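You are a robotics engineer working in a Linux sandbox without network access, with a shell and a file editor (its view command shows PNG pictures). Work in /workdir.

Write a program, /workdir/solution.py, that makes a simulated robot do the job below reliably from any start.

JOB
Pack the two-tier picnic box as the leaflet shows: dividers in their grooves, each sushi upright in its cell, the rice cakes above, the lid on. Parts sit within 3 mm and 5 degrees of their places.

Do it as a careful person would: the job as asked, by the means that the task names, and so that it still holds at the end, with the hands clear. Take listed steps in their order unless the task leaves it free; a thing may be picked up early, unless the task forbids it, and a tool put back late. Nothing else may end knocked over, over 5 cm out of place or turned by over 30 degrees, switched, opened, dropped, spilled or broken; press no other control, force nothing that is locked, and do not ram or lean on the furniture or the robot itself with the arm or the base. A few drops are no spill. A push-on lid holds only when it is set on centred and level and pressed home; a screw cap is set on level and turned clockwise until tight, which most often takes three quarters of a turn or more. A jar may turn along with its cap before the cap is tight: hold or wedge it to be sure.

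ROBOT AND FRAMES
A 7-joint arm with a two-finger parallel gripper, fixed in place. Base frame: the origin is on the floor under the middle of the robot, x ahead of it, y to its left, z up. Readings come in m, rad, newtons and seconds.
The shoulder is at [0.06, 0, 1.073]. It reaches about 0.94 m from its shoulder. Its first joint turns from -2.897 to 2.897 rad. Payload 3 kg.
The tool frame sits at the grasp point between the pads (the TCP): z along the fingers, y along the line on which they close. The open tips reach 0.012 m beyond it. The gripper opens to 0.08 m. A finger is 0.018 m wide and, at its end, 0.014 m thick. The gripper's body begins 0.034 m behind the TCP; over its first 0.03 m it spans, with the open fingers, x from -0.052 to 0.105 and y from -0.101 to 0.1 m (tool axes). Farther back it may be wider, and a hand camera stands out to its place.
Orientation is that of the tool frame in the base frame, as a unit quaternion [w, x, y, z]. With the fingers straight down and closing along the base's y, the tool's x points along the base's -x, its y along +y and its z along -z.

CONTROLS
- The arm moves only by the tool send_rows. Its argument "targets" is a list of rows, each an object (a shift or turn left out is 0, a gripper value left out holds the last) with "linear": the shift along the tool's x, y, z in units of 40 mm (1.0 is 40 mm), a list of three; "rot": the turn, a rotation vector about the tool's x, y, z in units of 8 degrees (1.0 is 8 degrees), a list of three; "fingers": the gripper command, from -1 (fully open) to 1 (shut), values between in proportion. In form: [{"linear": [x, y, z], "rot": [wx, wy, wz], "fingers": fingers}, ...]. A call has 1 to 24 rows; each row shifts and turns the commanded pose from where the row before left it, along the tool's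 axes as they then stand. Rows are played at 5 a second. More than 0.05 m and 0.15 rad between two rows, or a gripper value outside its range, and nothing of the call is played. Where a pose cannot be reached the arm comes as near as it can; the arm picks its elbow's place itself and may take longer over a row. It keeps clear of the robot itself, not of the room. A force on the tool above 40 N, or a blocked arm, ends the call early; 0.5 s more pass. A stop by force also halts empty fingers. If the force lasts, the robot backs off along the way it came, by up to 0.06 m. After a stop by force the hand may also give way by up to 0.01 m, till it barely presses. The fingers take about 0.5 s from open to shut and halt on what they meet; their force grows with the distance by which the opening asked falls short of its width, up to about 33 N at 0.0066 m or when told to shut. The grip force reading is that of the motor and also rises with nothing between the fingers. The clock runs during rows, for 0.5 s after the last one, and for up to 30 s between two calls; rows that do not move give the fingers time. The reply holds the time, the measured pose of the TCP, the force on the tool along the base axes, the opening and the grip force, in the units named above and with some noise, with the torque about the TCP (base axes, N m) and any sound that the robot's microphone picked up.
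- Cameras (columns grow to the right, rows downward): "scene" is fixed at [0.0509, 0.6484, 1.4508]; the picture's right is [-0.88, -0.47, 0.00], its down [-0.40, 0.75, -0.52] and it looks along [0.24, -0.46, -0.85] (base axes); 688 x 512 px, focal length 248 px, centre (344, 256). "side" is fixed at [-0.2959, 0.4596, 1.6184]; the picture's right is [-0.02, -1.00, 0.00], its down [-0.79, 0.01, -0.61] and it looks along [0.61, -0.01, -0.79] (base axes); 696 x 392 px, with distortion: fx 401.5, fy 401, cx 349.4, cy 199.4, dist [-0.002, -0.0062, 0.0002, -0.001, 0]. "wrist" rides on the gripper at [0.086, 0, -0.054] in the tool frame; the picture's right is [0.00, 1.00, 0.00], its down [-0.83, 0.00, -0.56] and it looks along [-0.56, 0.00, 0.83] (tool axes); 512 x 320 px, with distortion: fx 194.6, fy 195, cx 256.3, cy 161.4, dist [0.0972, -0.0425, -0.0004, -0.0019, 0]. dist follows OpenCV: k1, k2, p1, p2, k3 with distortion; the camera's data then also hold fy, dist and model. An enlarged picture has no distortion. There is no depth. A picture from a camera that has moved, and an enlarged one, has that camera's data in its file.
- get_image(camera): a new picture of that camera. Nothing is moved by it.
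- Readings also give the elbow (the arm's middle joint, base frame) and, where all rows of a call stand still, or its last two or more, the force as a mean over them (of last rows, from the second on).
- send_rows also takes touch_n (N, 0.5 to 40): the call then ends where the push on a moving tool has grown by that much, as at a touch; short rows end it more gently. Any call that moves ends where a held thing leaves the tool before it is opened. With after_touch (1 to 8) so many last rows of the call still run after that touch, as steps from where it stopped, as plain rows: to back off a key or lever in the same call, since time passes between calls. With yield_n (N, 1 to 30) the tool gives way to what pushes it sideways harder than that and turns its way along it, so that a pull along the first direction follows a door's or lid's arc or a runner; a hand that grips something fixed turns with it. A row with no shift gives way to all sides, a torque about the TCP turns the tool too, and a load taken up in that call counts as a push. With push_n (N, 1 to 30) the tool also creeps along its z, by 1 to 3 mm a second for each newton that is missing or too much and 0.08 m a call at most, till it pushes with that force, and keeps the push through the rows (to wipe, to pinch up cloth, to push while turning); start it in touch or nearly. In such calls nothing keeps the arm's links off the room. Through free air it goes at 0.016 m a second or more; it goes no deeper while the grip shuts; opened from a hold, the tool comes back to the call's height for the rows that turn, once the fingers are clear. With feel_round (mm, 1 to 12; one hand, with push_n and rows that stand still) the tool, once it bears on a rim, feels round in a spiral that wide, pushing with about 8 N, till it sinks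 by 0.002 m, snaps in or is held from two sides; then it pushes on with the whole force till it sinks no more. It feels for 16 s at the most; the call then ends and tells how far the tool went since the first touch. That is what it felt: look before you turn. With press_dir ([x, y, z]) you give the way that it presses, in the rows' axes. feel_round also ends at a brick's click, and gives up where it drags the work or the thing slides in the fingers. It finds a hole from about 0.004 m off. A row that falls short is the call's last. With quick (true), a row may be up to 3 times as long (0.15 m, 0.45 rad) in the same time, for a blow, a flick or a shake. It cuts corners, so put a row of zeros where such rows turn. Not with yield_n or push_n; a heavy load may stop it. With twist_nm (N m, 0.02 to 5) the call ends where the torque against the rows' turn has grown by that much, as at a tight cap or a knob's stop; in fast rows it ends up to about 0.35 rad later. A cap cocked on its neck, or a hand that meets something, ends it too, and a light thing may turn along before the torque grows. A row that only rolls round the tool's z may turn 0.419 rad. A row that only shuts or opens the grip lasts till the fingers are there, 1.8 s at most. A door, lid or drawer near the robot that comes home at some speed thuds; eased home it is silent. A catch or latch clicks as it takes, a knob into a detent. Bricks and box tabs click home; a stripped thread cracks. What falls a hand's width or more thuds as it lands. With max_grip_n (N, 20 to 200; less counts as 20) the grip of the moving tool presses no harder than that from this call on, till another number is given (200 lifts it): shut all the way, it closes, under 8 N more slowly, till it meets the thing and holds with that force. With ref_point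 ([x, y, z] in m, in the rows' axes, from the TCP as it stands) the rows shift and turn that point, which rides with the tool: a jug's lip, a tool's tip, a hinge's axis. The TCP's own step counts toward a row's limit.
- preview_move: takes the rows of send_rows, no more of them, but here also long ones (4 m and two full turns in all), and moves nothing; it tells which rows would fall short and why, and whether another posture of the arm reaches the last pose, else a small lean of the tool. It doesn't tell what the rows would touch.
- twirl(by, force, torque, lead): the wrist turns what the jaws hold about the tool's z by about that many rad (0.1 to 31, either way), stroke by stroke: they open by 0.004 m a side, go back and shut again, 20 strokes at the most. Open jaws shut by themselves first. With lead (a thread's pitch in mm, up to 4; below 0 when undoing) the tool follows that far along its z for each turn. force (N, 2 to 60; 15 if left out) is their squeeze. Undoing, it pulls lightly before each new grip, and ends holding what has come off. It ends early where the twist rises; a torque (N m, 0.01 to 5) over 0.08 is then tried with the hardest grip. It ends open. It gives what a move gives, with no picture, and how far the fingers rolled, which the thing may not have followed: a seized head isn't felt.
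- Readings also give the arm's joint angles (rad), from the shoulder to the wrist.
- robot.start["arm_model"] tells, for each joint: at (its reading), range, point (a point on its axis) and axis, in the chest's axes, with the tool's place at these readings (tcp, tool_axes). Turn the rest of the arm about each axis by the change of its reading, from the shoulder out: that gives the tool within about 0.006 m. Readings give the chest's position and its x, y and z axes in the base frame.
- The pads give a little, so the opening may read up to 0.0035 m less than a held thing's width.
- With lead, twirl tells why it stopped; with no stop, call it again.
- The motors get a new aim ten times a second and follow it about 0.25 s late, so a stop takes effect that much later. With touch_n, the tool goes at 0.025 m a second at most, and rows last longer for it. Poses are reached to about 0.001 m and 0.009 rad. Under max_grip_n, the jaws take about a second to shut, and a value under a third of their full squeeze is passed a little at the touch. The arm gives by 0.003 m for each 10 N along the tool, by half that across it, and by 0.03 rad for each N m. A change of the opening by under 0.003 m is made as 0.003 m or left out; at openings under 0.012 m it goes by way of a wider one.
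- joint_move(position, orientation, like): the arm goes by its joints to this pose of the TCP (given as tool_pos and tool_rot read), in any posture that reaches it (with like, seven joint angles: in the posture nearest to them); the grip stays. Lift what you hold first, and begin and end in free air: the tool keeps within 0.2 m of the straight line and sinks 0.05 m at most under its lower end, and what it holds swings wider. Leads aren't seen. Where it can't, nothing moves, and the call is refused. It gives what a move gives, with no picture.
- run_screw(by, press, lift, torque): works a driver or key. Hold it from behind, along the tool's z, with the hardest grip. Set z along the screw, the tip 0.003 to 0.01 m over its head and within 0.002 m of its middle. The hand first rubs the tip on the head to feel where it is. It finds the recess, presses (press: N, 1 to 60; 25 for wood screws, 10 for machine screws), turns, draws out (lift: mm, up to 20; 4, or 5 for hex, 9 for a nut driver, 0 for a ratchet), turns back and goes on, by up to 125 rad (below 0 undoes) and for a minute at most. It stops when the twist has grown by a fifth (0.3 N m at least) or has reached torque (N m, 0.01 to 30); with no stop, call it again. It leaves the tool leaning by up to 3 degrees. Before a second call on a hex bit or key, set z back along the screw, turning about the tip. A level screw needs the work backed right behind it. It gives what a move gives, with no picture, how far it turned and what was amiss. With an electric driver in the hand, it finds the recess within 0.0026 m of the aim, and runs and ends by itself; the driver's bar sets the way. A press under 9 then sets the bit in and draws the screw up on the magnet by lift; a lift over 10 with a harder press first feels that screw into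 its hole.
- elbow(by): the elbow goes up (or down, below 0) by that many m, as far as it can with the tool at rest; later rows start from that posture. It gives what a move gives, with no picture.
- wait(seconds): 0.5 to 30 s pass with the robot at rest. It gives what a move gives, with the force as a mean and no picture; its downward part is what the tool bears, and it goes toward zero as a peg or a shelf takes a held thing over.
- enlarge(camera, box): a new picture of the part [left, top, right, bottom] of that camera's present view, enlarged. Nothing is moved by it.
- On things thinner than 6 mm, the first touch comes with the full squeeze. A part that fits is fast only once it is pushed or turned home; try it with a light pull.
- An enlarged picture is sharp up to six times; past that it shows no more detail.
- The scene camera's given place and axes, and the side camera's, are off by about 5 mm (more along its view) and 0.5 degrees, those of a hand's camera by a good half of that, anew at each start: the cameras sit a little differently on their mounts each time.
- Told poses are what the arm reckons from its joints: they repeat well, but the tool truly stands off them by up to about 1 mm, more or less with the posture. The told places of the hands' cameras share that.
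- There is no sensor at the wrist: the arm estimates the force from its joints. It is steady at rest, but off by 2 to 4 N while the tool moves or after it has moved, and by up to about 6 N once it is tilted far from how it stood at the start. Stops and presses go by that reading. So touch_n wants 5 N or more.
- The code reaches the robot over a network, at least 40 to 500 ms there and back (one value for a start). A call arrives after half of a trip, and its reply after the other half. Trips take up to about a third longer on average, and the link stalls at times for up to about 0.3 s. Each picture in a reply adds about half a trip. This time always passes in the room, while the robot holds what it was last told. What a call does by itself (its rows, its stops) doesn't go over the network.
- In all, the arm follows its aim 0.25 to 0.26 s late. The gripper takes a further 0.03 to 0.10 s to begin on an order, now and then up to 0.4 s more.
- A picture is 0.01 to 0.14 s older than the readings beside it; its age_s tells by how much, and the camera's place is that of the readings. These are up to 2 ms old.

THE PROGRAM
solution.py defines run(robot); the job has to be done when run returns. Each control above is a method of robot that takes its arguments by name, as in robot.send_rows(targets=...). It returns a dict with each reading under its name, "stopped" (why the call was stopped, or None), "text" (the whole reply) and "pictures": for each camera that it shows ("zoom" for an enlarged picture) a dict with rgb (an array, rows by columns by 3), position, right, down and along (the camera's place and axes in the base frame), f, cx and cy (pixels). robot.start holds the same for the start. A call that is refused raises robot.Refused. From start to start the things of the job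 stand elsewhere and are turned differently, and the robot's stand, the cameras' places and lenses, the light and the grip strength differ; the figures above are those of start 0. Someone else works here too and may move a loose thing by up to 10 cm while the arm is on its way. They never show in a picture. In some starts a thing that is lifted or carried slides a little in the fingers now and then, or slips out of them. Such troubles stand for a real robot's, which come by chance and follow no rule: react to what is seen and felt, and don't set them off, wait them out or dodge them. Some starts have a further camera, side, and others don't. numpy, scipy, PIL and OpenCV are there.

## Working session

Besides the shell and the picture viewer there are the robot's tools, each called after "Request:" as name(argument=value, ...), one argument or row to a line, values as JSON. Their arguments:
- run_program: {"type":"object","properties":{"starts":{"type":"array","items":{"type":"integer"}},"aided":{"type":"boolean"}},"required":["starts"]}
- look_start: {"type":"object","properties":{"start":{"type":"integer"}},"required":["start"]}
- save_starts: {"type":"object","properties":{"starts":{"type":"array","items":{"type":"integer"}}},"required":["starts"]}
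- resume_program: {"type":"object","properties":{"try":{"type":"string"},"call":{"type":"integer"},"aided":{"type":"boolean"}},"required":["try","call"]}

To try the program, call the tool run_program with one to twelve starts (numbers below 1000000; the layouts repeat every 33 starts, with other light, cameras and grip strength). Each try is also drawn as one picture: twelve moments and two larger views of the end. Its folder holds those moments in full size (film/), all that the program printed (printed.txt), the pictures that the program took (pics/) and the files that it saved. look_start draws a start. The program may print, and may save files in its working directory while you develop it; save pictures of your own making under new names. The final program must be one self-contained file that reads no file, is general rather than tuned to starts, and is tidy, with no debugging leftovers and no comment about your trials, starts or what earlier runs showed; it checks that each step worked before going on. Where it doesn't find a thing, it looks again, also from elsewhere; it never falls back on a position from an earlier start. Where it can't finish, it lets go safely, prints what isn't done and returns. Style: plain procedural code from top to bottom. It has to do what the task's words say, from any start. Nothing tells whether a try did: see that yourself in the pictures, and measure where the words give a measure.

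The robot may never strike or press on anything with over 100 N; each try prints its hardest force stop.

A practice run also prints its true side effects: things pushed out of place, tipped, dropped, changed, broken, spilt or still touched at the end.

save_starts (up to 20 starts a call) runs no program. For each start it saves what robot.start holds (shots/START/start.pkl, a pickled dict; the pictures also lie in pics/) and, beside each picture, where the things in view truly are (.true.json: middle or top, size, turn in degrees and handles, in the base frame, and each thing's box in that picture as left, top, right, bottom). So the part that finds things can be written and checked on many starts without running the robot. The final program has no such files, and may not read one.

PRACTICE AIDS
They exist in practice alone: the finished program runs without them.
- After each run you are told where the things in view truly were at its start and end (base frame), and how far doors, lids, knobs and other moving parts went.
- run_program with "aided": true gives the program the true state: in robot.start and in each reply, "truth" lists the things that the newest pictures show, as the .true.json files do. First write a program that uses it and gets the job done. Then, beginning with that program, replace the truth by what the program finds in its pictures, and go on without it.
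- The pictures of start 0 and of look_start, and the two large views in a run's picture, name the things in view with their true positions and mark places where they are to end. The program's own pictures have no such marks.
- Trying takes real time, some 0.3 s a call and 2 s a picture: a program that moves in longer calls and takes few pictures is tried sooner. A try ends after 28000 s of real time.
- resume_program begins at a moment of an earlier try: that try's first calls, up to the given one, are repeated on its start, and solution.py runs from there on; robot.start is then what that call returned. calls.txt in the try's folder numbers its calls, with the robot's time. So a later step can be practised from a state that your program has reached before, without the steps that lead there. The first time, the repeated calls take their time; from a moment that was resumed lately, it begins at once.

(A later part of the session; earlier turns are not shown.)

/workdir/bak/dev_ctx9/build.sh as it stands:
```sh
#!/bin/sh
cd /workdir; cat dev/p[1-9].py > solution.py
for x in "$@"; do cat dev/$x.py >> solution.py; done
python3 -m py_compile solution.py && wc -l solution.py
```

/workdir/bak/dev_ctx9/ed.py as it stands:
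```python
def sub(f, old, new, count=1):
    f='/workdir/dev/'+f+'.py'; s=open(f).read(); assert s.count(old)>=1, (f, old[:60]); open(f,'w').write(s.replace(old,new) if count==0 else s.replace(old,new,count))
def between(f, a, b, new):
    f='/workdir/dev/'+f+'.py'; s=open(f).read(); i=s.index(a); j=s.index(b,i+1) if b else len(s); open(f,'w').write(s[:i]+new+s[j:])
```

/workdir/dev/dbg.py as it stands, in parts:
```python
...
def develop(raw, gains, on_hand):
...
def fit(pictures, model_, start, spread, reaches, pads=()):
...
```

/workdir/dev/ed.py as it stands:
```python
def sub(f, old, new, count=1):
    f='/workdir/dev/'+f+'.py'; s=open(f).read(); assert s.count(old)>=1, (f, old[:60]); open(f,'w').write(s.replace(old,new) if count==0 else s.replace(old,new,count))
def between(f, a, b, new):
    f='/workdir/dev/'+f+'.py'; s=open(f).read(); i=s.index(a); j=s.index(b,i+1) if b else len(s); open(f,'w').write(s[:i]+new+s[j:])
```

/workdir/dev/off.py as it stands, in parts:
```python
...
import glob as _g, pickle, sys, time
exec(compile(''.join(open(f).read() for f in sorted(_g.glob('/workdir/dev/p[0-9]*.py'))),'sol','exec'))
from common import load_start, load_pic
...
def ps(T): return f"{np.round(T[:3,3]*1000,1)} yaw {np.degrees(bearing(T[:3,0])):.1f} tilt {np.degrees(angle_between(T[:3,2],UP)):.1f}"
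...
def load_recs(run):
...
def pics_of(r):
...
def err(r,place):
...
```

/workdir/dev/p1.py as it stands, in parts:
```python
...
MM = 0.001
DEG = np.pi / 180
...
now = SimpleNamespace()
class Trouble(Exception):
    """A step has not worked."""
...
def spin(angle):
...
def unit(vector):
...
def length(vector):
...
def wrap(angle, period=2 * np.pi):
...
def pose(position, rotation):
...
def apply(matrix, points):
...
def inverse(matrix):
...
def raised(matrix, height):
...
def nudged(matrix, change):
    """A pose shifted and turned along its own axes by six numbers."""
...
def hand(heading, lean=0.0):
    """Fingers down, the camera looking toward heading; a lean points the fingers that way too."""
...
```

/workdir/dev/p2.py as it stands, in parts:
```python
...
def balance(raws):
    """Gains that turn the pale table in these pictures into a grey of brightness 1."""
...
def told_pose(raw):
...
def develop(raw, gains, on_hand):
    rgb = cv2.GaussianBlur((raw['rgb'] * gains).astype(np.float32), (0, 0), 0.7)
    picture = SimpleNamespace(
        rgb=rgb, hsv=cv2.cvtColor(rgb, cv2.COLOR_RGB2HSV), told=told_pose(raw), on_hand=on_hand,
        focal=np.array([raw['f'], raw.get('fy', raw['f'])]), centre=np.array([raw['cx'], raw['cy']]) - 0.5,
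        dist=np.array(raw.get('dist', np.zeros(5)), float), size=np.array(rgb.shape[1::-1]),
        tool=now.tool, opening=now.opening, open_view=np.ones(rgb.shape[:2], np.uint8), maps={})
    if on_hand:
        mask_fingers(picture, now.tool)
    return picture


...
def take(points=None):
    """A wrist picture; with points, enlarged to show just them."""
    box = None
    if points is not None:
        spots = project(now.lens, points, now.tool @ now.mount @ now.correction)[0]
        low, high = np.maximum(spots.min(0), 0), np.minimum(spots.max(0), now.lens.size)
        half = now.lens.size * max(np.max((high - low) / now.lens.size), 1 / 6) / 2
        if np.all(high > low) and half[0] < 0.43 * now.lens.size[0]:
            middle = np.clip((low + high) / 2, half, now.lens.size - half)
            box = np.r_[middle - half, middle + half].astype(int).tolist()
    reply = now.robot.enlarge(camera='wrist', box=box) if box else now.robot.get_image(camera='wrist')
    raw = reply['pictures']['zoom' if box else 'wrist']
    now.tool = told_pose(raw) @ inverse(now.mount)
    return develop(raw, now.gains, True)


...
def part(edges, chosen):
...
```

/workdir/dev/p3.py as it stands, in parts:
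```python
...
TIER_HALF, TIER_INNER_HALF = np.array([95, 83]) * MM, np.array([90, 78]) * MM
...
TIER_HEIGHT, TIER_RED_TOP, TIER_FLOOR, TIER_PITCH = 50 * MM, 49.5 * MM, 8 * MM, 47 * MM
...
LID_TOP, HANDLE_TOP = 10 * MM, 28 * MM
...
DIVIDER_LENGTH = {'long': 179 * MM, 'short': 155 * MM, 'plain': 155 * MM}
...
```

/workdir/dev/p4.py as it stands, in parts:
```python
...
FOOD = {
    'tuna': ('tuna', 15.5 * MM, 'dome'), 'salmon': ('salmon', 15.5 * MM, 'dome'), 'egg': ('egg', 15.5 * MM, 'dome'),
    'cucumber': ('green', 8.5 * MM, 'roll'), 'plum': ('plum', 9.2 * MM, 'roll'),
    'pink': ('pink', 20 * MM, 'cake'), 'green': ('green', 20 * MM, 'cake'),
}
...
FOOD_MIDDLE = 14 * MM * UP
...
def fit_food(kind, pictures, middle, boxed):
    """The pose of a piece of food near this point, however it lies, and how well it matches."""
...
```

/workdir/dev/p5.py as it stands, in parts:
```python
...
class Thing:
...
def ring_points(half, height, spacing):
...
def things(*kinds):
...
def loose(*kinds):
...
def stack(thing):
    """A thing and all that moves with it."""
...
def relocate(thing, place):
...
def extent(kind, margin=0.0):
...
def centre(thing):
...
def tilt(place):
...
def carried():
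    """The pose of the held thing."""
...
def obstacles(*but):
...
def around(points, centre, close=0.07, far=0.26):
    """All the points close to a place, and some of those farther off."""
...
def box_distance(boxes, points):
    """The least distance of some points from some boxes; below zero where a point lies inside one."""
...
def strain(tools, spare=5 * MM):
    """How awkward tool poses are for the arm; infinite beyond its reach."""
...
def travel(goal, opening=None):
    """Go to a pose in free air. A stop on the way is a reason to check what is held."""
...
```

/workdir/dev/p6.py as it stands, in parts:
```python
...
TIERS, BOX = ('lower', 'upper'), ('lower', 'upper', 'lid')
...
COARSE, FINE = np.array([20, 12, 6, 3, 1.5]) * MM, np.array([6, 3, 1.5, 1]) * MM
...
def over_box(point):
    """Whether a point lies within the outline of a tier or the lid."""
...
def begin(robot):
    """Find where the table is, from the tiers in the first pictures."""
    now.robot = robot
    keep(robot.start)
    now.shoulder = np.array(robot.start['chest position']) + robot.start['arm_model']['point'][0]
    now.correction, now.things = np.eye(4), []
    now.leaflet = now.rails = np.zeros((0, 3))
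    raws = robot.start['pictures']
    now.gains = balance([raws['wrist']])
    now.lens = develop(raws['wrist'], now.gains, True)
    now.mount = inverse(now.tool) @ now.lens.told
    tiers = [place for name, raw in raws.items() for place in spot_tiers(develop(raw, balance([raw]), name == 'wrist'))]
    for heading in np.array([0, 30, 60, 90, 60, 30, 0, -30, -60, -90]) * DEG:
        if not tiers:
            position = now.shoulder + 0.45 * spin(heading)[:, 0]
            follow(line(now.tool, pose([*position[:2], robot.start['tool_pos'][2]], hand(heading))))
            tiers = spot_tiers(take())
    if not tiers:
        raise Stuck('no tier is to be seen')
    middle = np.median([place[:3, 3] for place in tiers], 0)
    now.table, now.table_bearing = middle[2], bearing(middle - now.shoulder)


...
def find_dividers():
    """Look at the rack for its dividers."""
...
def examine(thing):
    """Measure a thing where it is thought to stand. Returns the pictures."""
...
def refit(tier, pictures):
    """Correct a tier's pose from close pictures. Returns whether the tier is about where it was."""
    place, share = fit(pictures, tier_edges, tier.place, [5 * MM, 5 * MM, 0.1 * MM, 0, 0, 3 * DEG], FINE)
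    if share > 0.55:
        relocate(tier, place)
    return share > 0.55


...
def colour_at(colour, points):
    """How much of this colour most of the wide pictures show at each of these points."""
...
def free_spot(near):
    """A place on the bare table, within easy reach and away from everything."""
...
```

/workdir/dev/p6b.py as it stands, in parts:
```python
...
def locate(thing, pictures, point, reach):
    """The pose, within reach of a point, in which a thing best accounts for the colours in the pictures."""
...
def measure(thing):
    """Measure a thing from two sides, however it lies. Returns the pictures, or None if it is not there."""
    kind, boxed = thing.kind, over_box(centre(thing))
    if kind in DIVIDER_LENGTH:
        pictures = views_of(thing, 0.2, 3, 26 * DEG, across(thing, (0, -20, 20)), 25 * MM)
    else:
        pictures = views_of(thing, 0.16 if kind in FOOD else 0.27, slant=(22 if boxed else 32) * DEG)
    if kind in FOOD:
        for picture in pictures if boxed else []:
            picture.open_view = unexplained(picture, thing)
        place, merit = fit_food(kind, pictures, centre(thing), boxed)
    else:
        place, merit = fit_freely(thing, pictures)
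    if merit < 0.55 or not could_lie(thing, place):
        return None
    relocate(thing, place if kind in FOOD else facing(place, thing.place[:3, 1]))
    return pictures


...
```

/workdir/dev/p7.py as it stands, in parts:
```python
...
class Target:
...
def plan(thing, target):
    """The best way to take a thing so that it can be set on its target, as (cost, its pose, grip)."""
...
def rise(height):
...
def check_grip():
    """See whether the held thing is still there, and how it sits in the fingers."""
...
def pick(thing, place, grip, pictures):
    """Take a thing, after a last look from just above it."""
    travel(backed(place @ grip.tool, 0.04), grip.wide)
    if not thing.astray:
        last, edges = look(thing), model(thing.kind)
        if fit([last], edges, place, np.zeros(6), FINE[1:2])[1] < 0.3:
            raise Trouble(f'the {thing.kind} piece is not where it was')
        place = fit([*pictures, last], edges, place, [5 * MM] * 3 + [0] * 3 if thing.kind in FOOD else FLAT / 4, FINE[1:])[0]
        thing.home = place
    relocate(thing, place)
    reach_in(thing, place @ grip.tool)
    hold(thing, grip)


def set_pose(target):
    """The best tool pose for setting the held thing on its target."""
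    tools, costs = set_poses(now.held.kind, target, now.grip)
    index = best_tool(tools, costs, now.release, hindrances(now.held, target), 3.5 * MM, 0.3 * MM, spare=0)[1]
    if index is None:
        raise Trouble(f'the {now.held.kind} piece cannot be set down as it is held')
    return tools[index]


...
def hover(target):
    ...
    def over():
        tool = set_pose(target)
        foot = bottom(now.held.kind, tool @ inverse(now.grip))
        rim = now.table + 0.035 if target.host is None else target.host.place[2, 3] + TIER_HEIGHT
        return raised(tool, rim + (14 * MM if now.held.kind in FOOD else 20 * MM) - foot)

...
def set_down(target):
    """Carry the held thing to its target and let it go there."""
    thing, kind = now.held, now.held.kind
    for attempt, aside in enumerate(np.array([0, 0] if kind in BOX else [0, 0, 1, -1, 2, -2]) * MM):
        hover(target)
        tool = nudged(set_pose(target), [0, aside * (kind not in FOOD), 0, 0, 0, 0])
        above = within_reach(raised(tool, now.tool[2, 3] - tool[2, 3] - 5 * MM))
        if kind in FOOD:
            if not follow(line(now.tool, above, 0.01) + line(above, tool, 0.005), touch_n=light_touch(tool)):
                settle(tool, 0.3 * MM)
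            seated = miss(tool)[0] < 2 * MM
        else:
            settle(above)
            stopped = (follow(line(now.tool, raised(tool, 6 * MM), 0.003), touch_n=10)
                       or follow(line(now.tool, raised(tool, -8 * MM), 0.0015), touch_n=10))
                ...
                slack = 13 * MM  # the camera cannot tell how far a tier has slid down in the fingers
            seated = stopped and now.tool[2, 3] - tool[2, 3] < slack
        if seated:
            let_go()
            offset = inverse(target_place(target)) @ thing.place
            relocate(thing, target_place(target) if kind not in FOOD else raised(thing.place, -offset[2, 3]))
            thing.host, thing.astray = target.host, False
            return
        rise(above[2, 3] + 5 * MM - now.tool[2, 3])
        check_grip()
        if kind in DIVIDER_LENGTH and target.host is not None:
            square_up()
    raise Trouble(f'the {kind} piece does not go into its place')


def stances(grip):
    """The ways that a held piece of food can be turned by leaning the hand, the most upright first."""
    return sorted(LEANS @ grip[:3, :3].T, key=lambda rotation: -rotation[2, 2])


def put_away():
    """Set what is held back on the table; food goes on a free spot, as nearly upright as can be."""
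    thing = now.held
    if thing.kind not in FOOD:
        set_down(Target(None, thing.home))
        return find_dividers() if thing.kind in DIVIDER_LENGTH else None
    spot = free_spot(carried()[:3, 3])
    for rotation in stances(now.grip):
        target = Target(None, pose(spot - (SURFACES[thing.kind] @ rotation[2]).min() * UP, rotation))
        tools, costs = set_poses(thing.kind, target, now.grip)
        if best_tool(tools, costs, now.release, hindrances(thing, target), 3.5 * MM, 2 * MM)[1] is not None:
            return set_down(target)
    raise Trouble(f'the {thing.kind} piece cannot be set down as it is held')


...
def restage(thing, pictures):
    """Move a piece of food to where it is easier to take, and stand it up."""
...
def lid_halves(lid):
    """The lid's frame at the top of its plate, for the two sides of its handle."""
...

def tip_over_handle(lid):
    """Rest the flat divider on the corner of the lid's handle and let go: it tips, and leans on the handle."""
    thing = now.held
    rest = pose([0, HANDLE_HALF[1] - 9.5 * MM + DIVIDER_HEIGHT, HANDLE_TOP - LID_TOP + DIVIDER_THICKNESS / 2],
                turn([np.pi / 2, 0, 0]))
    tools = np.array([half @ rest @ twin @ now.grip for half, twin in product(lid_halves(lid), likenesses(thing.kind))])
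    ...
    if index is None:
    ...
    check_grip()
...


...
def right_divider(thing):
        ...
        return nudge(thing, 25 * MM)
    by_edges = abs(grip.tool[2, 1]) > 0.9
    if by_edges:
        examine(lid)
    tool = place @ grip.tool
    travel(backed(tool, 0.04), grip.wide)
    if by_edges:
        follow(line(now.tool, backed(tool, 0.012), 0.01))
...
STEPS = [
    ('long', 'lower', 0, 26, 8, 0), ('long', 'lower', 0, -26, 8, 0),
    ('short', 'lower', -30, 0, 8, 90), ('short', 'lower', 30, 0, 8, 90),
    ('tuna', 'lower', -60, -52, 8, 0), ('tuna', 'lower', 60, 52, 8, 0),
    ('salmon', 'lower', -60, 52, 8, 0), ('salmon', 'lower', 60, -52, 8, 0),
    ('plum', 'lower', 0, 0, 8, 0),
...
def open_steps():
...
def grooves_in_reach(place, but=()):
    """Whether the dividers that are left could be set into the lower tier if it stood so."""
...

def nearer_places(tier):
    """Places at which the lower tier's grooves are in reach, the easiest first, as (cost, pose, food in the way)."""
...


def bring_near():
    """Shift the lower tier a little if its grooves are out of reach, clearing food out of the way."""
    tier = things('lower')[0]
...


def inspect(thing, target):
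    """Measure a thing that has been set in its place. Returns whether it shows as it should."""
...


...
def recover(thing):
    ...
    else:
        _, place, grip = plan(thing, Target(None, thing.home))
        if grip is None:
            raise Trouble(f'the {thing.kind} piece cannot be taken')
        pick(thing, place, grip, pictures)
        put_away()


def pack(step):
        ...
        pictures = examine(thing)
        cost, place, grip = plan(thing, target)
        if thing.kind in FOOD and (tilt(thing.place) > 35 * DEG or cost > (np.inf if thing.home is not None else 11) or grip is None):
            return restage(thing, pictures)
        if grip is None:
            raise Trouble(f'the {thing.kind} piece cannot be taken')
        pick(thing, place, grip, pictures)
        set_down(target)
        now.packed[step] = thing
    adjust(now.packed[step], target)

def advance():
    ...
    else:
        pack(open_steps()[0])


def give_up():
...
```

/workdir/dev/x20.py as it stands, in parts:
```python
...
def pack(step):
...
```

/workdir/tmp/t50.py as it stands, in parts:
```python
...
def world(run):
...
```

```bash
cd /workdir; cp -r dev bak/dev_ctx10; cat > tmp/e1.py <<'E'
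import sys; sys.path.insert(0,'/workdir/dev')
from ed import *
sub('p2',"""        rgb=rgb, hsv=cv2.cvtColor(rgb, cv2.COLOR_RGB2HSV), told=told_pose(raw), on_hand=on_hand,
""","""        rgb=rgb, hsv=cv2.cvtColor(rgb, cv2.COLOR_RGB2HSV), on_hand=on_hand,
        told=now.tool @ now.mount if on_hand else told_pose(raw),
""")
sub('p2',"""    raw = reply['pictures']['zoom' if box else 'wrist']
    now.tool = told_pose(raw) @ inverse(now.mount)
    return develop(raw, now.gains, True)
""","""    return develop(reply['pictures']['zoom' if box else 'wrist'], now.gains, True)
""")
sub('p6',"""    now.gains = balance([raws['wrist']])
    now.lens = develop(raws['wrist'], now.gains, True)
    now.mount = inverse(now.tool) @ now.lens.told
""","""    now.gains, now.mount = balance([raws['wrist']]), inverse(now.tool) @ told_pose(raws['wrist'])
    now.lens = develop(raws['wrist'], now.gains, True)
""")
sub('p6',"""[5 * MM, 5 * MM, 0.1 * MM, 0, 0, 3 * DEG], FINE)
    if share > 0.55:
        relocate(tier, place)
""","""[5 * MM, 5 * MM, MM, 0, 0, 3 * DEG], FINE)
    if share > 0.55:
        relocate(tier, raised(place, (tier.place - place)[2, 3]))
""")
sub('p7',"""        if fit([last], edges, place, np.zeros(6), FINE[1:2])[1] < 0.3:""",
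"""        if fit([last], edges, place, [MM, MM, 0, 0, 0, 0], FINE[[1, 1]])[1] < 0.3:""")
sub('p7',"""        tool = nudged(set_pose(target), [0, aside * (kind not in FOOD), 0, 0, 0, 0])
""","""        tool = set_pose(target)
        tool = raised(tool, 2 * abs(aside)) if kind in FOOD else nudged(tool, [0, aside, 0, 0, 0, 0])
""")
sub('p7',"""        rise(above[2, 3] + 5 * MM - now.tool[2, 3])
""","""        rise(above[2, 3] - now.tool[2, 3] + (35 * MM if kind in DIVIDER_LENGTH else 5 * MM))
""")
sub('p6b',"""        place, merit = fit_food(kind, pictures, centre(thing), boxed)
""","""        place, merit = fit_food(kind, pictures, centre(thing), boxed)
        if merit < 0.65:
            middle = apply(locate(thing, pictures, centre(thing), 0.04)[0], FOOD_MIDDLE)
            place, merit = max((place, merit), fit_food(kind, pictures, middle, boxed), key=lambda result: result[1])
""")
E
python3 tmp/e1.py; cat tmp/t51.py; cat > tmp/t90.py <<'E'
import sys; sys.path.insert(0,'/workdir/dev')
from off import *
import glob
for run in sorted(glob.glob('/workdir/runs/04[1-4]_*')):
    run=run.split('/')[-1]
    try: R=load_recs(run)
    except Exception as e: continue
    for r in R:
        if r['tag']=='food' and r['share']<0.65:
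            now.things=[Thing(k,p,astray=a) for k,p,a in r['things']]; now.held=None
            th=min(things(r['kind']),key=lambda t:length(centre(t)-r['start'][:3,3]))
            P=pics_of(r); t0=time.time()
            pl,m=locate(th,P,r['start'][:3,3],0.04)
            pl2,m2=fit_food(r['kind'],P,apply(pl,FOOD_MIDDLE),r['boxed'])
            e=err(r,pl2)
            print(run,r['kind'],r['boxed'],f"{r['t']:.0f} {r['share']:.2f} -> {m:.2f} {m2:.2f} t{tilt(pl2)/DEG:.0f}",None if e is None else (np.round(e[0]),e[1]['tilt']),f"{time.time()-t0:.0f}s")
E
python3 tmp/t90.py
```

```text
import sys; sys.path.insert(0,'tmp')
from t50 import *
from PIL import Image
for run in sys.argv[1:]:
    R=world(run); now.correction=R[-1]['correction']; now.gains=R[-1]['gains']; now.views=[]
    for f in sorted(glob.glob(f'runs/{run}/pics/*wrist.png'))[2:7]:
        raw=json.load(open(f[:-3]+'json')); raw['rgb']=np.array(Image.open(f).convert('RGB'))
        now.tool=told_pose(raw)@inverse(now.mount); now.opening=.08; now.views.append(develop(raw,now.gains,True))
    tier=things('lower')[0]; t0=time.time()
    for c,p,f in sorted(islice(nearer_places(tier),50),key=lambda o:o[0])[:6]: print(round(c,2),ps(inverse(tier.place)@p),[t.kind for t in f])
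    print(time.time()-t0)
041_start67 cucumber False 1072 0.14 -> 0.01 0.15 t121 (array([-302., -189.,    2.]), 0) 2s
041_start67 cucumber False 1160 0.46 -> 0.01 0.13 t77 (array([ 99., -60.,  49.]), 0) 2s
041_start67 cucumber False 1176 0.46 -> 0.00 0.09 t113 (array([119., -31.,  -1.]), 0) 2s
041_start67 cucumber False 1198 0.64 -> 0.16 0.78 t57 (array([260.,  27.,   4.]), 0) 2s
041_start67 cucumber False 1282 0.59 -> 0.08 0.45 t89 (array([266.,  34.,  -6.]), 0) 2s
041_start67 cucumber False 1313 0.47 -> 0.01 0.11 t137 (array([116., -54.,  13.]), 0) 2s
041_start67 cucumber False 1335 0.42 -> -0.00 0.11 t121 (array([119., -25.,  -8.]), 0) 2s
041_start67 cucumber False 1363 0.61 -> 0.08 0.30 t141 (array([267.,  36.,  -6.]), 0) 2s
041_start67 cucumber False 1392 0.39 -> 0.00 0.10 t116 (array([117., -39.,  -6.]), 0) 2s
041_start67 cucumber False 1406 0.45 -> 0.00 0.08 t138 (array([123., -52.,   6.]), 0) 2s
041_start67 cucumber False 1416 0.59 -> 0.14 0.27 t130 (array([263.,  23.,  13.]), 0) 2s
041_start67 cucumber True 1449 0.37 -> 0.01 0.19 t109 (array([122., -56.,  20.]), 0) 1s
041_start67 cucumber False 1462 0.58 -> 0.08 0.37 t163 (array([264.,  35.,  -5.]), 0) 2s
041_start67 cucumber False 1525 0.53 -> 0.07 0.31 t113 (array([264.,  28.,   6.]), 0) 2s
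041_start67 cucumber False 1538 0.41 -> -0.00 0.09 t110 (array([123., -31.,   4.]), 0) 2s
041_start67 cucumber True 1553 0.30 -> 0.00 0.24 t116 (array([119., -51.,  25.]), 0) 2s
041_start67 cucumber False 1578 0.55 -> 0.06 0.39 t164 (array([264.,  35.,  -4.]), 0) 2s
041_start67 cucumber False 1606 0.58 -> 0.14 0.43 t84 (array([262.,  30.,   8.]), 0) 2s
041_start67 cucumber False 1692 0.44 -> 0.00 0.10 t77 (array([ 99., -61.,  48.]), 0) 2s
041_start67 cucumber False 1706 0.42 -> -0.00 0.08 t100 (array([116., -36.,  -3.]), 0) 2s
041_start67 cucumber False 1732 0.62 -> 0.09 0.39 t89 (array([266.,  40.,  -2.]), 0) 2s
041_start67 cucumber False 1762 0.41 -> 0.00 0.09 t126 (array([117., -38.,  -6.]), 0) 2s
041_start67 cucumber False 1775 0.47 -> 0.00 0.09 t131 (array([122., -50.,   9.]), 0) 2s
041_start67 cucumber False 1809 0.59 -> 0.06 0.61 t91 (array([267.,  40.,  -4.]), 0) 2s
041_start67 cucumber False 1839 0.45 -> 0.00 0.11 t75 (array([100., -59.,  50.]), 0) 2s
041_start67 cucumber False 1854 0.42 -> 0.00 0.11 t108 (array([115., -40.,   6.]), 0) 2s
041_start67 cucumber False 1883 0.64 -> 0.06 0.46 t165 (array([267.,  40.,  -4.]), 0) 2s
041_start67 cucumber False 1912 0.39 -> 0.00 0.09 t125 (array([117., -38.,  -5.]), 0) 2s
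041_start67 cucumber False 1926 0.46 -> 0.01 0.12 t89 (array([110., -59.,  28.]), 0) 2s
041_start67 cucumber False 1953 0.55 -> 0.08 0.37 t89 (array([266.,  40.,  -3.]), 0) 2s
041_start67 cucumber False 1977 0.51 -> 0.01 0.11 t107 (array([123., -61.,  13.]), 0) 2s
041_start67 cucumber False 2006 0.58 -> 0.06 0.38 t96 (array([271.,  38.,   0.]), 0) 2s
041_start67 cucumber True 2034 0.34 -> 0.00 0.20 t105 (array([116., -52.,  34.]), 0) 2s
041_start67 cucumber False 2061 0.61 -> 0.08 0.29 t94 (array([268.,  35.,   6.]), 0) 2s
041_start67 cucumber False 2090 0.46 -> 0.00 0.09 t130 (array([122., -52.,   9.]), 0) 2s
041_start67 cucumber False 2106 0.44 -> 0.01 0.11 t112 (array([118., -38.,  11.]), 0) 2s
041_start67 cucumber False 2133 0.57 -> 0.06 0.34 t118 (array([267.,  34.,   3.]), 0) 2s
041_start67 cucumber False 2171 0.45 -> 0.01 0.14 t72 (array([112., -57.,  30.]), 0) 2s
041_start67 cucumber False 2185 0.40 -> -0.00 0.17 t81 (array([116., -37.,  -4.]), 0) 2s
041_start67 cucumber True 2243 0.33 -> 0.00 0.04 t0 (array([117., -51.,  -3.]), 0) 1s
041_start67 cucumber False 2258 0.40 -> 0.01 0.13 t112 (array([117., -39.,   9.]), 0) 2s
041_start67 cucumber False 2352 0.47 -> 0.01 0.14 t153 (array([119., -49.,  12.]), 0) 2s
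041_start67 cucumber False 2377 0.62 -> 0.08 0.29 t93 (array([268.,  36.,   6.]), 0) 2s
041_start77 tuna True 468 0.65 -> 0.44 0.64 t164 (array([-2.,  2.,  2.]), 180) 2s
041_start77 tuna True 512 0.56 -> 0.41 0.55 t167 (array([ 1.,  2., -0.]), 180) 2s
041_start77 tuna True 586 0.58 -> 0.47 0.59 t164 (array([-1.,  1., -2.]), 180) 2s
041_start77 tuna True 655 0.61 -> 0.48 0.62 t177 (array([-1., -1.,  3.]), 180) 2s
041_start77 tuna True 693 0.60 -> 0.46 0.62 t165 (array([-2., -1.,  2.]), 180) 2s
041_start77 tuna True 731 0.63 -> 0.45 0.63 t167 (array([-0., -1.,  4.]), 180) 2s
041_start77 tuna True 798 0.63 -> 0.45 0.64 t174 (array([-0., -1.,  3.]), 180) 2s
041_start77 tuna True 877 0.64 -> 0.46 0.65 t174 (array([-1., -1.,  3.]), 180) 2s
041_start77 tuna True 915 0.64 -> 0.46 0.63 t171 (array([-1., -1.,  3.]), 180) 2s
041_start77 tuna True 956 0.64 -> 0.46 0.65 t177 (array([-1., -1.,  4.]), 180) 2s
041_start77 tuna True 1065 0.64 -> 0.46 0.63 t179 (array([-1., -1.,  3.]), 180) 2s
041_start77 tuna True 1103 0.65 -> 0.45 0.64 t175 (array([-1., -1.,  3.]), 180) 2s
041_start77 tuna True 1144 0.64 -> 0.45 0.64 t173 (array([-1., -1.,  4.]), 180) 2s
041_start77 tuna True 1221 0.64 -> 0.46 0.64 t176 (array([-1., -1.,  3.]), 180) 2s
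041_start77 tuna True 1296 0.65 -> 0.46 0.65 t173 (array([-1., -1.,  4.]), 180) 2s
041_start77 tuna True 1334 0.64 -> 0.45 0.64 t175 (array([-0., -1.,  4.]), 180) 1s
041_start77 tuna True 1379 0.64 -> 0.46 0.64 t174 (array([-1., -1.,  4.]), 180) 1s
041_start77 tuna True 1417 0.65 -> 0.46 0.65 t176 (array([-1., -1.,  4.]), 180) 2s
041_start77 tuna True 1457 0.64 -> 0.45 0.65 t176 (array([-1., -1.,  3.]), 180) 2s
041_start77 tuna True 1532 0.64 -> 0.46 0.65 t174 (array([-1., -1.,  3.]), 180) 2s
041_start77 tuna True 1610 0.64 -> 0.46 0.65 t174 (array([-1., -1.,  4.]), 180) 2s
041_start77 tuna True 1688 0.64 -> 0.45 0.64 t173 (array([-1., -1.,  3.]), 180) 2s
041_start77 tuna True 1843 0.65 -> 0.46 0.65 t173 (array([-0., -1.,  3.]), 180) 2s
041_start77 tuna True 1882 0.65 -> 0.45 0.64 t173 (array([-1., -1.,  4.]), 180) 2s
041_start77 tuna True 1921 0.63 -> 0.45 0.64 t173 (array([-1., -1.,  3.]), 180) 2s
043_start1 tuna True 319 0.38 -> 0.43 0.81 t0 (array([ 0., -0.,  0.]), 0) 2s
043_start1 tuna True 385 0.37 -> 0.52 0.79 t0 (array([ 0., -1., -0.]), 0) 2s
043_start1 salmon True 473 0.40 -> 0.45 0.82 t0 (array([ 0., -2.,  0.]), 0) 2s
043_start1 salmon True 550 0.49 -> 0.52 0.80 t0 (array([ 0., -1.,  1.]), 0) 2s
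043_start1 egg True 616 0.51 -> 0.39 0.73 t49 (array([-0., -2., -0.]), 28) 1s
043_start4 tuna True 369 0.40 -> 0.51 0.85 t0 (array([1., 1., 0.]), 0) 2s
043_start4 salmon True 507 0.45 -> 0.46 0.86 t36 (array([1., 0., 0.]), 38) 2s
043_start4 egg True 597 0.42 -> 0.45 0.87 t33 (array([ 1.,  0., -0.]), 32) 2s
043_start9 salmon True 607 0.43 -> 0.42 0.91 t0 (array([-1., -1.,  2.]), 0) 1s
043_start9 egg True 676 0.64 -> 0.37 0.69 t0 (array([-2., -0.,  1.]), 0) 2s
043_start9 egg True 748 0.48 -> 0.41 0.88 t0 (array([-1., -0.,  3.]), 0) 2s
044_start105 egg False 667 0.04 -> 0.01 0.04 t0 (array([ 157., -475.,   13.]), 0) 1s
044_start105 egg False 757 0.42 -> 0.50 0.99 t0 (array([ 1., -0., -1.]), 0) 1s
044_start105 egg True 805 0.22 -> 0.03 0.52 t151 (array([  25., -210.,   -8.]), 0) 1s
044_start105 egg False 846 0.45 -> 0.53 0.98 t0 (array([ 1., -0., -1.]), 0) 1s
044_start105 egg True 856 0.28 -> 0.03 0.28 t147 (array([ 83., -51.,  16.]), 0) 2s
044_start105 egg False 865 0.04 -> 0.20 1.02 t0 (array([ 1., -0., -1.]), 0) 1s
```

```bash
cd /workdir; cat > tmp/e2.py <<'E'
import sys; sys.path.insert(0,'/workdir/dev')
from ed import *
sub('p6b',"""        if merit < 0.65:
            middle = apply(locate(thing, pictures, centre(thing), 0.04)[0], FOOD_MIDDLE)
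            place, merit = max((place, merit), fit_food(kind, pictures, middle, boxed), key=lambda result: result[1])
""","""        other, promise = locate(thing, pictures, centre(thing), 0.04) if merit < 0.65 else (None, 0)
        if promise > 0.18:
            place, merit = max((place, merit), fit_food(kind, pictures, apply(other, FOOD_MIDDLE), boxed),
                               key=lambda result: result[1])
""")
between('p7',"def nearer_places(tier):","def inspect(","""def handle_in_reach(place, but=()):
    \"\"\"Whether the upright hand could work on both sides of the lid's handle if the lid stood so.\"\"\"
    tools = np.array([[place @ pose([0, aside, LID_TOP], hand(heading)) for heading in (0, np.pi)] for aside in (0.022, -0.022)])
    return np.isfinite(strain(tools)).all(0).any()


def nearer_places(part, in_reach):
    \"\"\"Places at which a part of the box is in reach, the easiest first, as (cost, pose, food in the way).\"\"\"
    toward, box, options = unit((now.shoulder - centre(part)) * [1, 1, 0]), extent(part.kind)[None], []
    fixed = around(obstacles(*stack(part), *things(*FOOD)), centre(part), 0.25, 0.25)
    ways = [*range(-60, 61, 20), *range(90, 271, 45)]
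    for shift, way, angle in product(np.arange(0, 110, 7.5) * MM, np.array(ways) * DEG, range(-25, 26, 5)):
        place = pose(part.place[:3, 3] + shift * spin(way) @ toward, spin(angle * DEG) @ part.place[:3, :3])
        food = [thing for thing in loose(*FOOD) if box_distance(box, apply(inverse(place), [centre(thing)])) < 28 * MM]
        cost = abs(shift - 0.03) / 0.045 + 0.3 * abs(wrap(way)) + abs(angle) / 60 + len(food)
        options.append((cost + 5 * (shift > 0.046 and part.kind == 'lower'), place, food))
    for cost, place, food in sorted(options, key=lambda option: option[0]):
        if box_distance(box, apply(inverse(place), fixed)) > 9 * MM and all(
                in_reach(pose(place[:3, 3] - spare * toward, place[:3, :3]), food) for spare in (6 * MM, 0)):
            ring = apply(place, ring_points(TIER_HALF + 5 * MM, 8 * MM, 4 * MM))
            for thing in food:
                ring = ring[np.linalg.norm(ring - centre(thing), axis=1) > 0.03]
            yield cost + 60 * max(0, colour_at('wood', ring).mean() - 0.02), place, food


def bring_near(part, in_reach):
    \"\"\"Shift a part of the box a little if it is out of reach, clearing food out of the way.\"\"\"
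    options = [] if in_reach(part.place) else list(islice(nearer_places(part, in_reach), 50))
    if not options:
        return
    _, place, food = min(options, key=lambda option: option[0])
    for thing in food:
        restage(thing, examine(thing))
        if thing.astray:
            raise Trouble(f'the {thing.kind} piece is in the way')
    pictures = examine(part)
    target = Target(None, pose([*place[:2, 3], part.place[2, 3]], place[:3, :3]))
    _, start, grip = plan(part, target)
    if grip is None:
        raise Trouble(f'the {part.kind} piece cannot be taken')
    pick(part, start, grip, pictures)
    set_down(target)
    examine(part)


""")
sub('p7',"            bring_near()\n","            bring_near(target.host, grooves_in_reach)\n")
E
python3 tmp/e2.py; grep -n "def inspect" dev/p7.py; cat > tmp/t51.py <<'E'
import sys; sys.path.insert(0,'tmp')
from t50 import *
from PIL import Image
for run in sys.argv[1:]:
    R=world(run); now.correction=R[-1]['correction']; now.gains=R[-1]['gains']; now.views=[]
    for f in sorted(glob.glob(f'runs/{run}/pics/*wrist.png'))[2:7]:
        raw=json.load(open(f[:-3]+'json')); raw['rgb']=np.array(Image.open(f).convert('RGB'))
        now.tool=told_pose(raw)@inverse(now.mount); now.opening=.08; now.views.append(develop(raw,now.gains,True))
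    lid=things('lid')[0]; t0=time.time()
    if handle_in_reach(lid.place): print(run,'ok'); continue
    o=sorted(islice(nearer_places(lid,handle_in_reach),50),key=lambda o:o[0])
    print(run,len(o),[(round(c,1),ps(inverse(lid.place)@p),[t.kind for t in f],round(colour_at('wood',apply(p, ring_points(TIER_HALF, 8 * MM, 4 * MM))).mean(),2)) for c,p,f in o[:1]],round(time.time()-t0))
E
python3 tmp/t51.py $(ls runs | grep -E "^044|041_start(74|77|80)|039_start80")
```

```text
663:def inspect(thing, target):
039_start80 50 [(np.float64(11.7), '[-56.3  60.3   0. ] yaw 20.0 tilt 0.0', ['cucumber', 'salmon'], np.float32(0.14))] 2
041_start74 ok
041_start77 50 [(np.float64(7.6), '[ 7.1 36.8  0. ] yaw -5.0 tilt 0.0', [], np.float32(0.19))] 1
044_start101 50 [(np.float64(5.2), '[ 7.2 21.3  0. ] yaw -15.0 tilt 0.0', [], np.float32(0.17))] 1
044_start102 ok
044_start104 ok
044_start105 50 [(np.float64(8.0), '[-8.3 28.8  0. ] yaw 5.0 tilt 0.0', [], np.float32(0.18))] 1
044_start106 50 [(np.float64(5.0), '[-0.5 15.   0. ] yaw -5.0 tilt 0.0', [], np.float32(0.16))] 1
044_start107 ok
044_start109 ok
044_start113 50 [(np.float64(14.5), '[-56.1  60.5   0. ] yaw 20.0 tilt 0.0', ['cucumber', 'salmon'], np.float32(0.18))] 2
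044_start114 ok
044_start116 ok
044_start118 50 [(np.float64(13.3), '[-37.1  -5.2   0. ] yaw -0.0 tilt 0.0', [], np.float32(0.34))] 1
044_start99 50 [(np.float64(6.6), '[-2.3 44.9  0. ] yaw 5.0 tilt 0.0', [], np.float32(0.16))] 1
```

```bash
cd /workdir; cat > tmp/e3.py <<'E'
import sys; sys.path.insert(0,'/workdir/dev')
from ed import *
between('p7',"def handle_in_reach(","def inspect(",'''def nearer_places(tier):
    """Places at which the lower tier's grooves are in reach, the easiest first, as (cost, pose, food in the way)."""
    toward, box, options = unit((now.shoulder - centre(tier)) * [1, 1, 0]), extent('lower')[None], []
    fixed = around(obstacles(*stack(tier), *things(*FOOD)), centre(tier), 0.25, 0.25)
    ways = np.r_[-60:61:20, 90:271:45] * DEG
    for shift, way, angle in product(np.arange(0, 100, 7.5) * MM, ways, range(-25, 26, 5)):
        place = pose(tier.place[:3, 3] + shift * spin(way) @ toward, spin(angle * DEG) @ tier.place[:3, :3])
        food = [thing for thing in loose(*FOOD) if box_distance(box, apply(inverse(place), [centre(thing)])) < 28 * MM]
        cost = abs(shift - 0.03) / 0.045 + 0.3 * abs(wrap(way)) + abs(angle) / 60 + len(food) + 5 * (shift > 0.046)
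        options.append((cost, place, food))
    for cost, place, food in sorted(options, key=lambda option: option[0]):
        if box_distance(box, apply(inverse(place), fixed)) > 9 * MM and all(
                grooves_in_reach(pose(place[:3, 3] - spare * toward, place[:3, :3]), food) for spare in (6 * MM, 0)):
            ring = apply(place, ring_points(TIER_HALF + 5 * MM, 8 * MM, 4 * MM))
            for thing in food:
                ring = ring[np.linalg.norm(ring - centre(thing), axis=1) > 0.03]
            yield cost + 60 * max(0, colour_at('wood', ring).mean() - 0.02), place, food


def bring_near(tier):
    """Shift the lower tier a little if its grooves are out of reach, clearing food out of the way."""
    options = [] if grooves_in_reach(tier.place) else list(islice(nearer_places(tier), 50))
    if not options:
        return
    _, place, food = min(options, key=lambda option: option[0])
    for thing in food:
        restage(thing, examine(thing))
        if thing.astray:
            raise Trouble(f'the {thing.kind} piece is in the way')
    pictures = examine(tier)
    carry(tier, Target(None, raised(place, (tier.place - place)[2, 3])), pictures)
    examine(tier)


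''')
sub('p7',"bring_near(target.host, grooves_in_reach)","bring_near(target.host)")
sub('p7','''def stances(grip):''','''def carry(thing, target, pictures):
    """Take a thing that these pictures show, and set it on its target."""
    _, place, grip = plan(thing, target)
    if grip is None:
        raise Trouble(f'the {thing.kind} piece cannot be taken')
    pick(thing, place, grip, pictures)
    set_down(target)


def stances(grip):''')
sub('p7','''        _, place, grip = plan(thing, Target(None, thing.home))
        if grip is None:
            raise Trouble(f'the {thing.kind} piece cannot be taken')
        pick(thing, place, grip, pictures)
        put_away()
''','''        carry(thing, Target(None, thing.home), pictures)
''')
sub('p7','''        cost, place, grip = plan(thing, target)
        if thing.kind in FOOD and (tilt(thing.place) > 35 * DEG or cost > (np.inf if thing.home is not None else 11) or grip is None):
            return restage(thing, pictures)
        if grip is None:
            raise Trouble(f'the {thing.kind} piece cannot be taken')
        pick(thing, place, grip, pictures)
        set_down(target)
''','''        bearable = 11 if thing.home is None else 1000
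        if thing.kind in FOOD and (tilt(thing.place) > 35 * DEG or plan(thing, target)[0] > bearable):
            return restage(thing, pictures)
        carry(thing, target, pictures)
''')
sub('p7','''        thing.home = place
    relocate(thing, place)''','''        thing.home = place if thing.host is None else thing.home
    relocate(thing, place)''')
sub('p7','''    if thing.kind not in FOOD:
        set_down(Target(None, thing.home))
        return find_dividers() if thing.kind in DIVIDER_LENGTH else None
    spot = free_spot(carried()[:3, 3])
    for rotation in stances(now.grip):
''','''    if thing.kind not in FOOD and abs(now.grip[2, 1]) < 0.9:
        set_down(Target(None, thing.home))
        return find_dividers() if thing.kind in DIVIDER_LENGTH else None
    spot = free_spot(carried()[:3, 3])
    for rotation in stances(now.grip) if thing.kind in FOOD else [carried()[:3, :3]]:
''')
sub('p7','''            return set_down(target)
    raise Trouble(f'the {thing.kind} piece cannot be set down as it is held')
''','''            set_down(target)
            thing.astray = thing.kind not in FOOD
            return
    raise Trouble(f'the {thing.kind} piece cannot be set down as it is held')
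''')
sub('p7','''"""Set what is held back on the table; food goes on a free spot, as nearly upright as can be."""''',
'''"""Set what is held back where it stood; food, as nearly upright as can be, or a flat divider on a free spot."""''')
sub('p7','''def tip_over_handle(lid):''','''def handle_in_reach(lid):
    """Whether the upright hand can work on both sides of the lid's handle."""
    tools = [[half @ pose([0, 25 * MM, 0], hand(heading)) for heading in (0, np.pi)] for half in lid_halves(lid)]
    return np.isfinite(strain(np.array(tools))).any(1).all()


def fetch_lid(lid):
    """Rest the lid on the box for the time being, where its handle is within reach."""
    tier = max(set(things(*TIERS)) & set(stack(things('lower')[0])), key=lambda tier: tier.place[2, 3])
    examine(tier)
    carry(lid, Target(tier, raised(np.eye(4), TIER_PITCH)), examine(lid))


def tip_over_handle(lid):''')
sub('p7','''    if index is None:
        raise Trouble('the handle of the lid is out of reach')
    travel(raised(tools[index], 0.03))
    check_grip()''','''    if index is None or not (handle_in_reach(lid) or lid.host):
        raise Trouble('the handle of the lid is out of reach')
    travel(raised(tools[index], 0.03))
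    check_grip()''')
sub('p7','''    by_edges = abs(grip.tool[2, 1]) > 0.9
    if by_edges:
        examine(lid)
''','''    by_edges = abs(grip.tool[2, 1]) > 0.9
    if by_edges or grip.tool[2, 2] > 0:
        if not (handle_in_reach(lid) or lid.host or over_box(centre(thing))):
            return fetch_lid(lid)
        examine(lid)
''')
sub('p7','''    else:
        pack(open_steps()[0])
''','''    elif STEPS[-1] not in now.packed and any(lid.host for lid in things('lid')):
        lid = things('lid')[0]
        carry(lid, Target(None, lid.home), examine(lid))
    else:
        pack(open_steps()[0])
''')
E
python3 tmp/e3.py; cat dev/inj.py; cat dev/x15.py; ls dev
```

```text
# ---- fault injection (practice only): let go of the load somewhere on its way
_INJ = SimpleNamespace(rng=None, rate={}, armed=None, left=99, after=None, count=0)
_follow, _pick = follow, pick
def pick(thing, place, grip, pictures):
    _INJ.rng = _INJ.rng or np.random.default_rng(int(abs(now.shoulder[2] + now.table_bearing) * 1e6) + _SEED)
    _INJ.armed = None; _pick(thing, place, grip, pictures)
    group = 'food' if thing.kind in FOOD else 'div' if thing.kind in DIVIDER_LENGTH else thing.kind
    if _INJ.left and _INJ.rng.random() < _INJ.rate.get(group, 0) and not getattr(thing, 'was_dropped', 0):
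        _INJ.armed = _INJ.rng.uniform(*_SPAN)
def follow(tools, opening=None, **options):
    if now.held is None or _INJ.armed is None or len(tools) < 5 or options: return _follow(tools, opening, **options)
    k = max(1, int(_INJ.armed * len(tools))); _INJ.armed = None; _INJ.left -= 1; _INJ.count += 1; was = now.opening; now.held.was_dropped = 1
    rows, last = [], now.tool
    for t in tools[:k + 3][:24]:
        c = inverse(last) @ t; s, w = c[:3, 3], turn_vector(c[:3, :3]); f = min(1, 0.049 / max(length(s), 1e-9), 0.148 / max(length(w), 1e-9))
        rows.append({'linear': (f * s / 0.04).tolist(), 'rot': (f * w / (8 * DEG)).tolist()}); last = t
    rows[min(k, len(rows) - 1)]['fingers'] = finger_command(was + 12 * MM)
    keep(now.robot.send_rows(targets=rows)); set_opening(was if now.held.kind in FOOD else 0)
    _log('EXP INJECT', now.held.kind, k, len(tools), _ps(carried()))
    return 'injected'
_SEED, _SPAN = 0, (0.1, 1.0)
_INJ.rate = {'food': 0.45, 'div': 0.0, 'lid': 1.0, 'upper': 0.7}
_pick2 = pick
def pick(thing, *a):
    global _SPAN
    _SPAN = (0.05, 0.5) if thing.kind in FOOD and thing.kind not in ('pink', 'green') else (0.2, 1.0)
    return _pick2(thing, *a)
ba.py
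build.sh
cap.py
cap2.py
common.py
dbg.py
e1.py
e2.py
e3.py
ed.py
inj.py
lastpics.py
lg.sh
lib0.py
meas.py
mont.py
off.py
p1.py
p2.py
p3.py
p4.py
p5.py
p6.py
p6b.py
p7.py
sm.py
vr.py
x1.py
x10.py
x11.py
x12.py
x13.py
x14.py
x15.py
x16.py
x17.py
x18.py
x2.py
x20.py
x3.py
x4.py
x5.py
x6.py
x7.py
x8.py
x9.py
```

```bash
cd /workdir; ls; ls dev; wc -l dev/p*.py; cat dev/build.sh; ls runs 2>/dev/null | tail -5
```

```text
__pycache__
bak
dev
pics
runs
shots
solution.py
start0
tmp
ba.py
build.sh
cap.py
cap2.py
common.py
dbg.py
e1.py
e2.py
e3.py
ed.py
inj.py
lastpics.py
lg.sh
lib0.py
meas.py
mont.py
off.py
p1.py
p2.py
p3.py
p4.py
p5.py
p6.py
p6b.py
p7.py
sm.py
vr.py
x1.py
x10.py
x11.py
x12.py
x13.py
x14.py
x15.py
x16.py
x17.py
x18.py
x2.py
x20.py
x3.py
x4.py
x5.py
x6.py
x7.py
x8.py
x9.py
   210 dev/p1.py
   271 dev/p2.py
   187 dev/p3.py
   152 dev/p4.py
   246 dev/p5.py
   302 dev/p6.py
   207 dev/p6b.py
   837 dev/p7.py
  2412 total
#!/bin/sh
cd /workdir; cat dev/p[1-9]*.py > solution.py
for x in "$@"; do cat dev/$x.py >> solution.py; done
python3 -m py_compile solution.py && wc -l solution.py
045_start101
046_start101
047_start101
047_start104
047_start116
```

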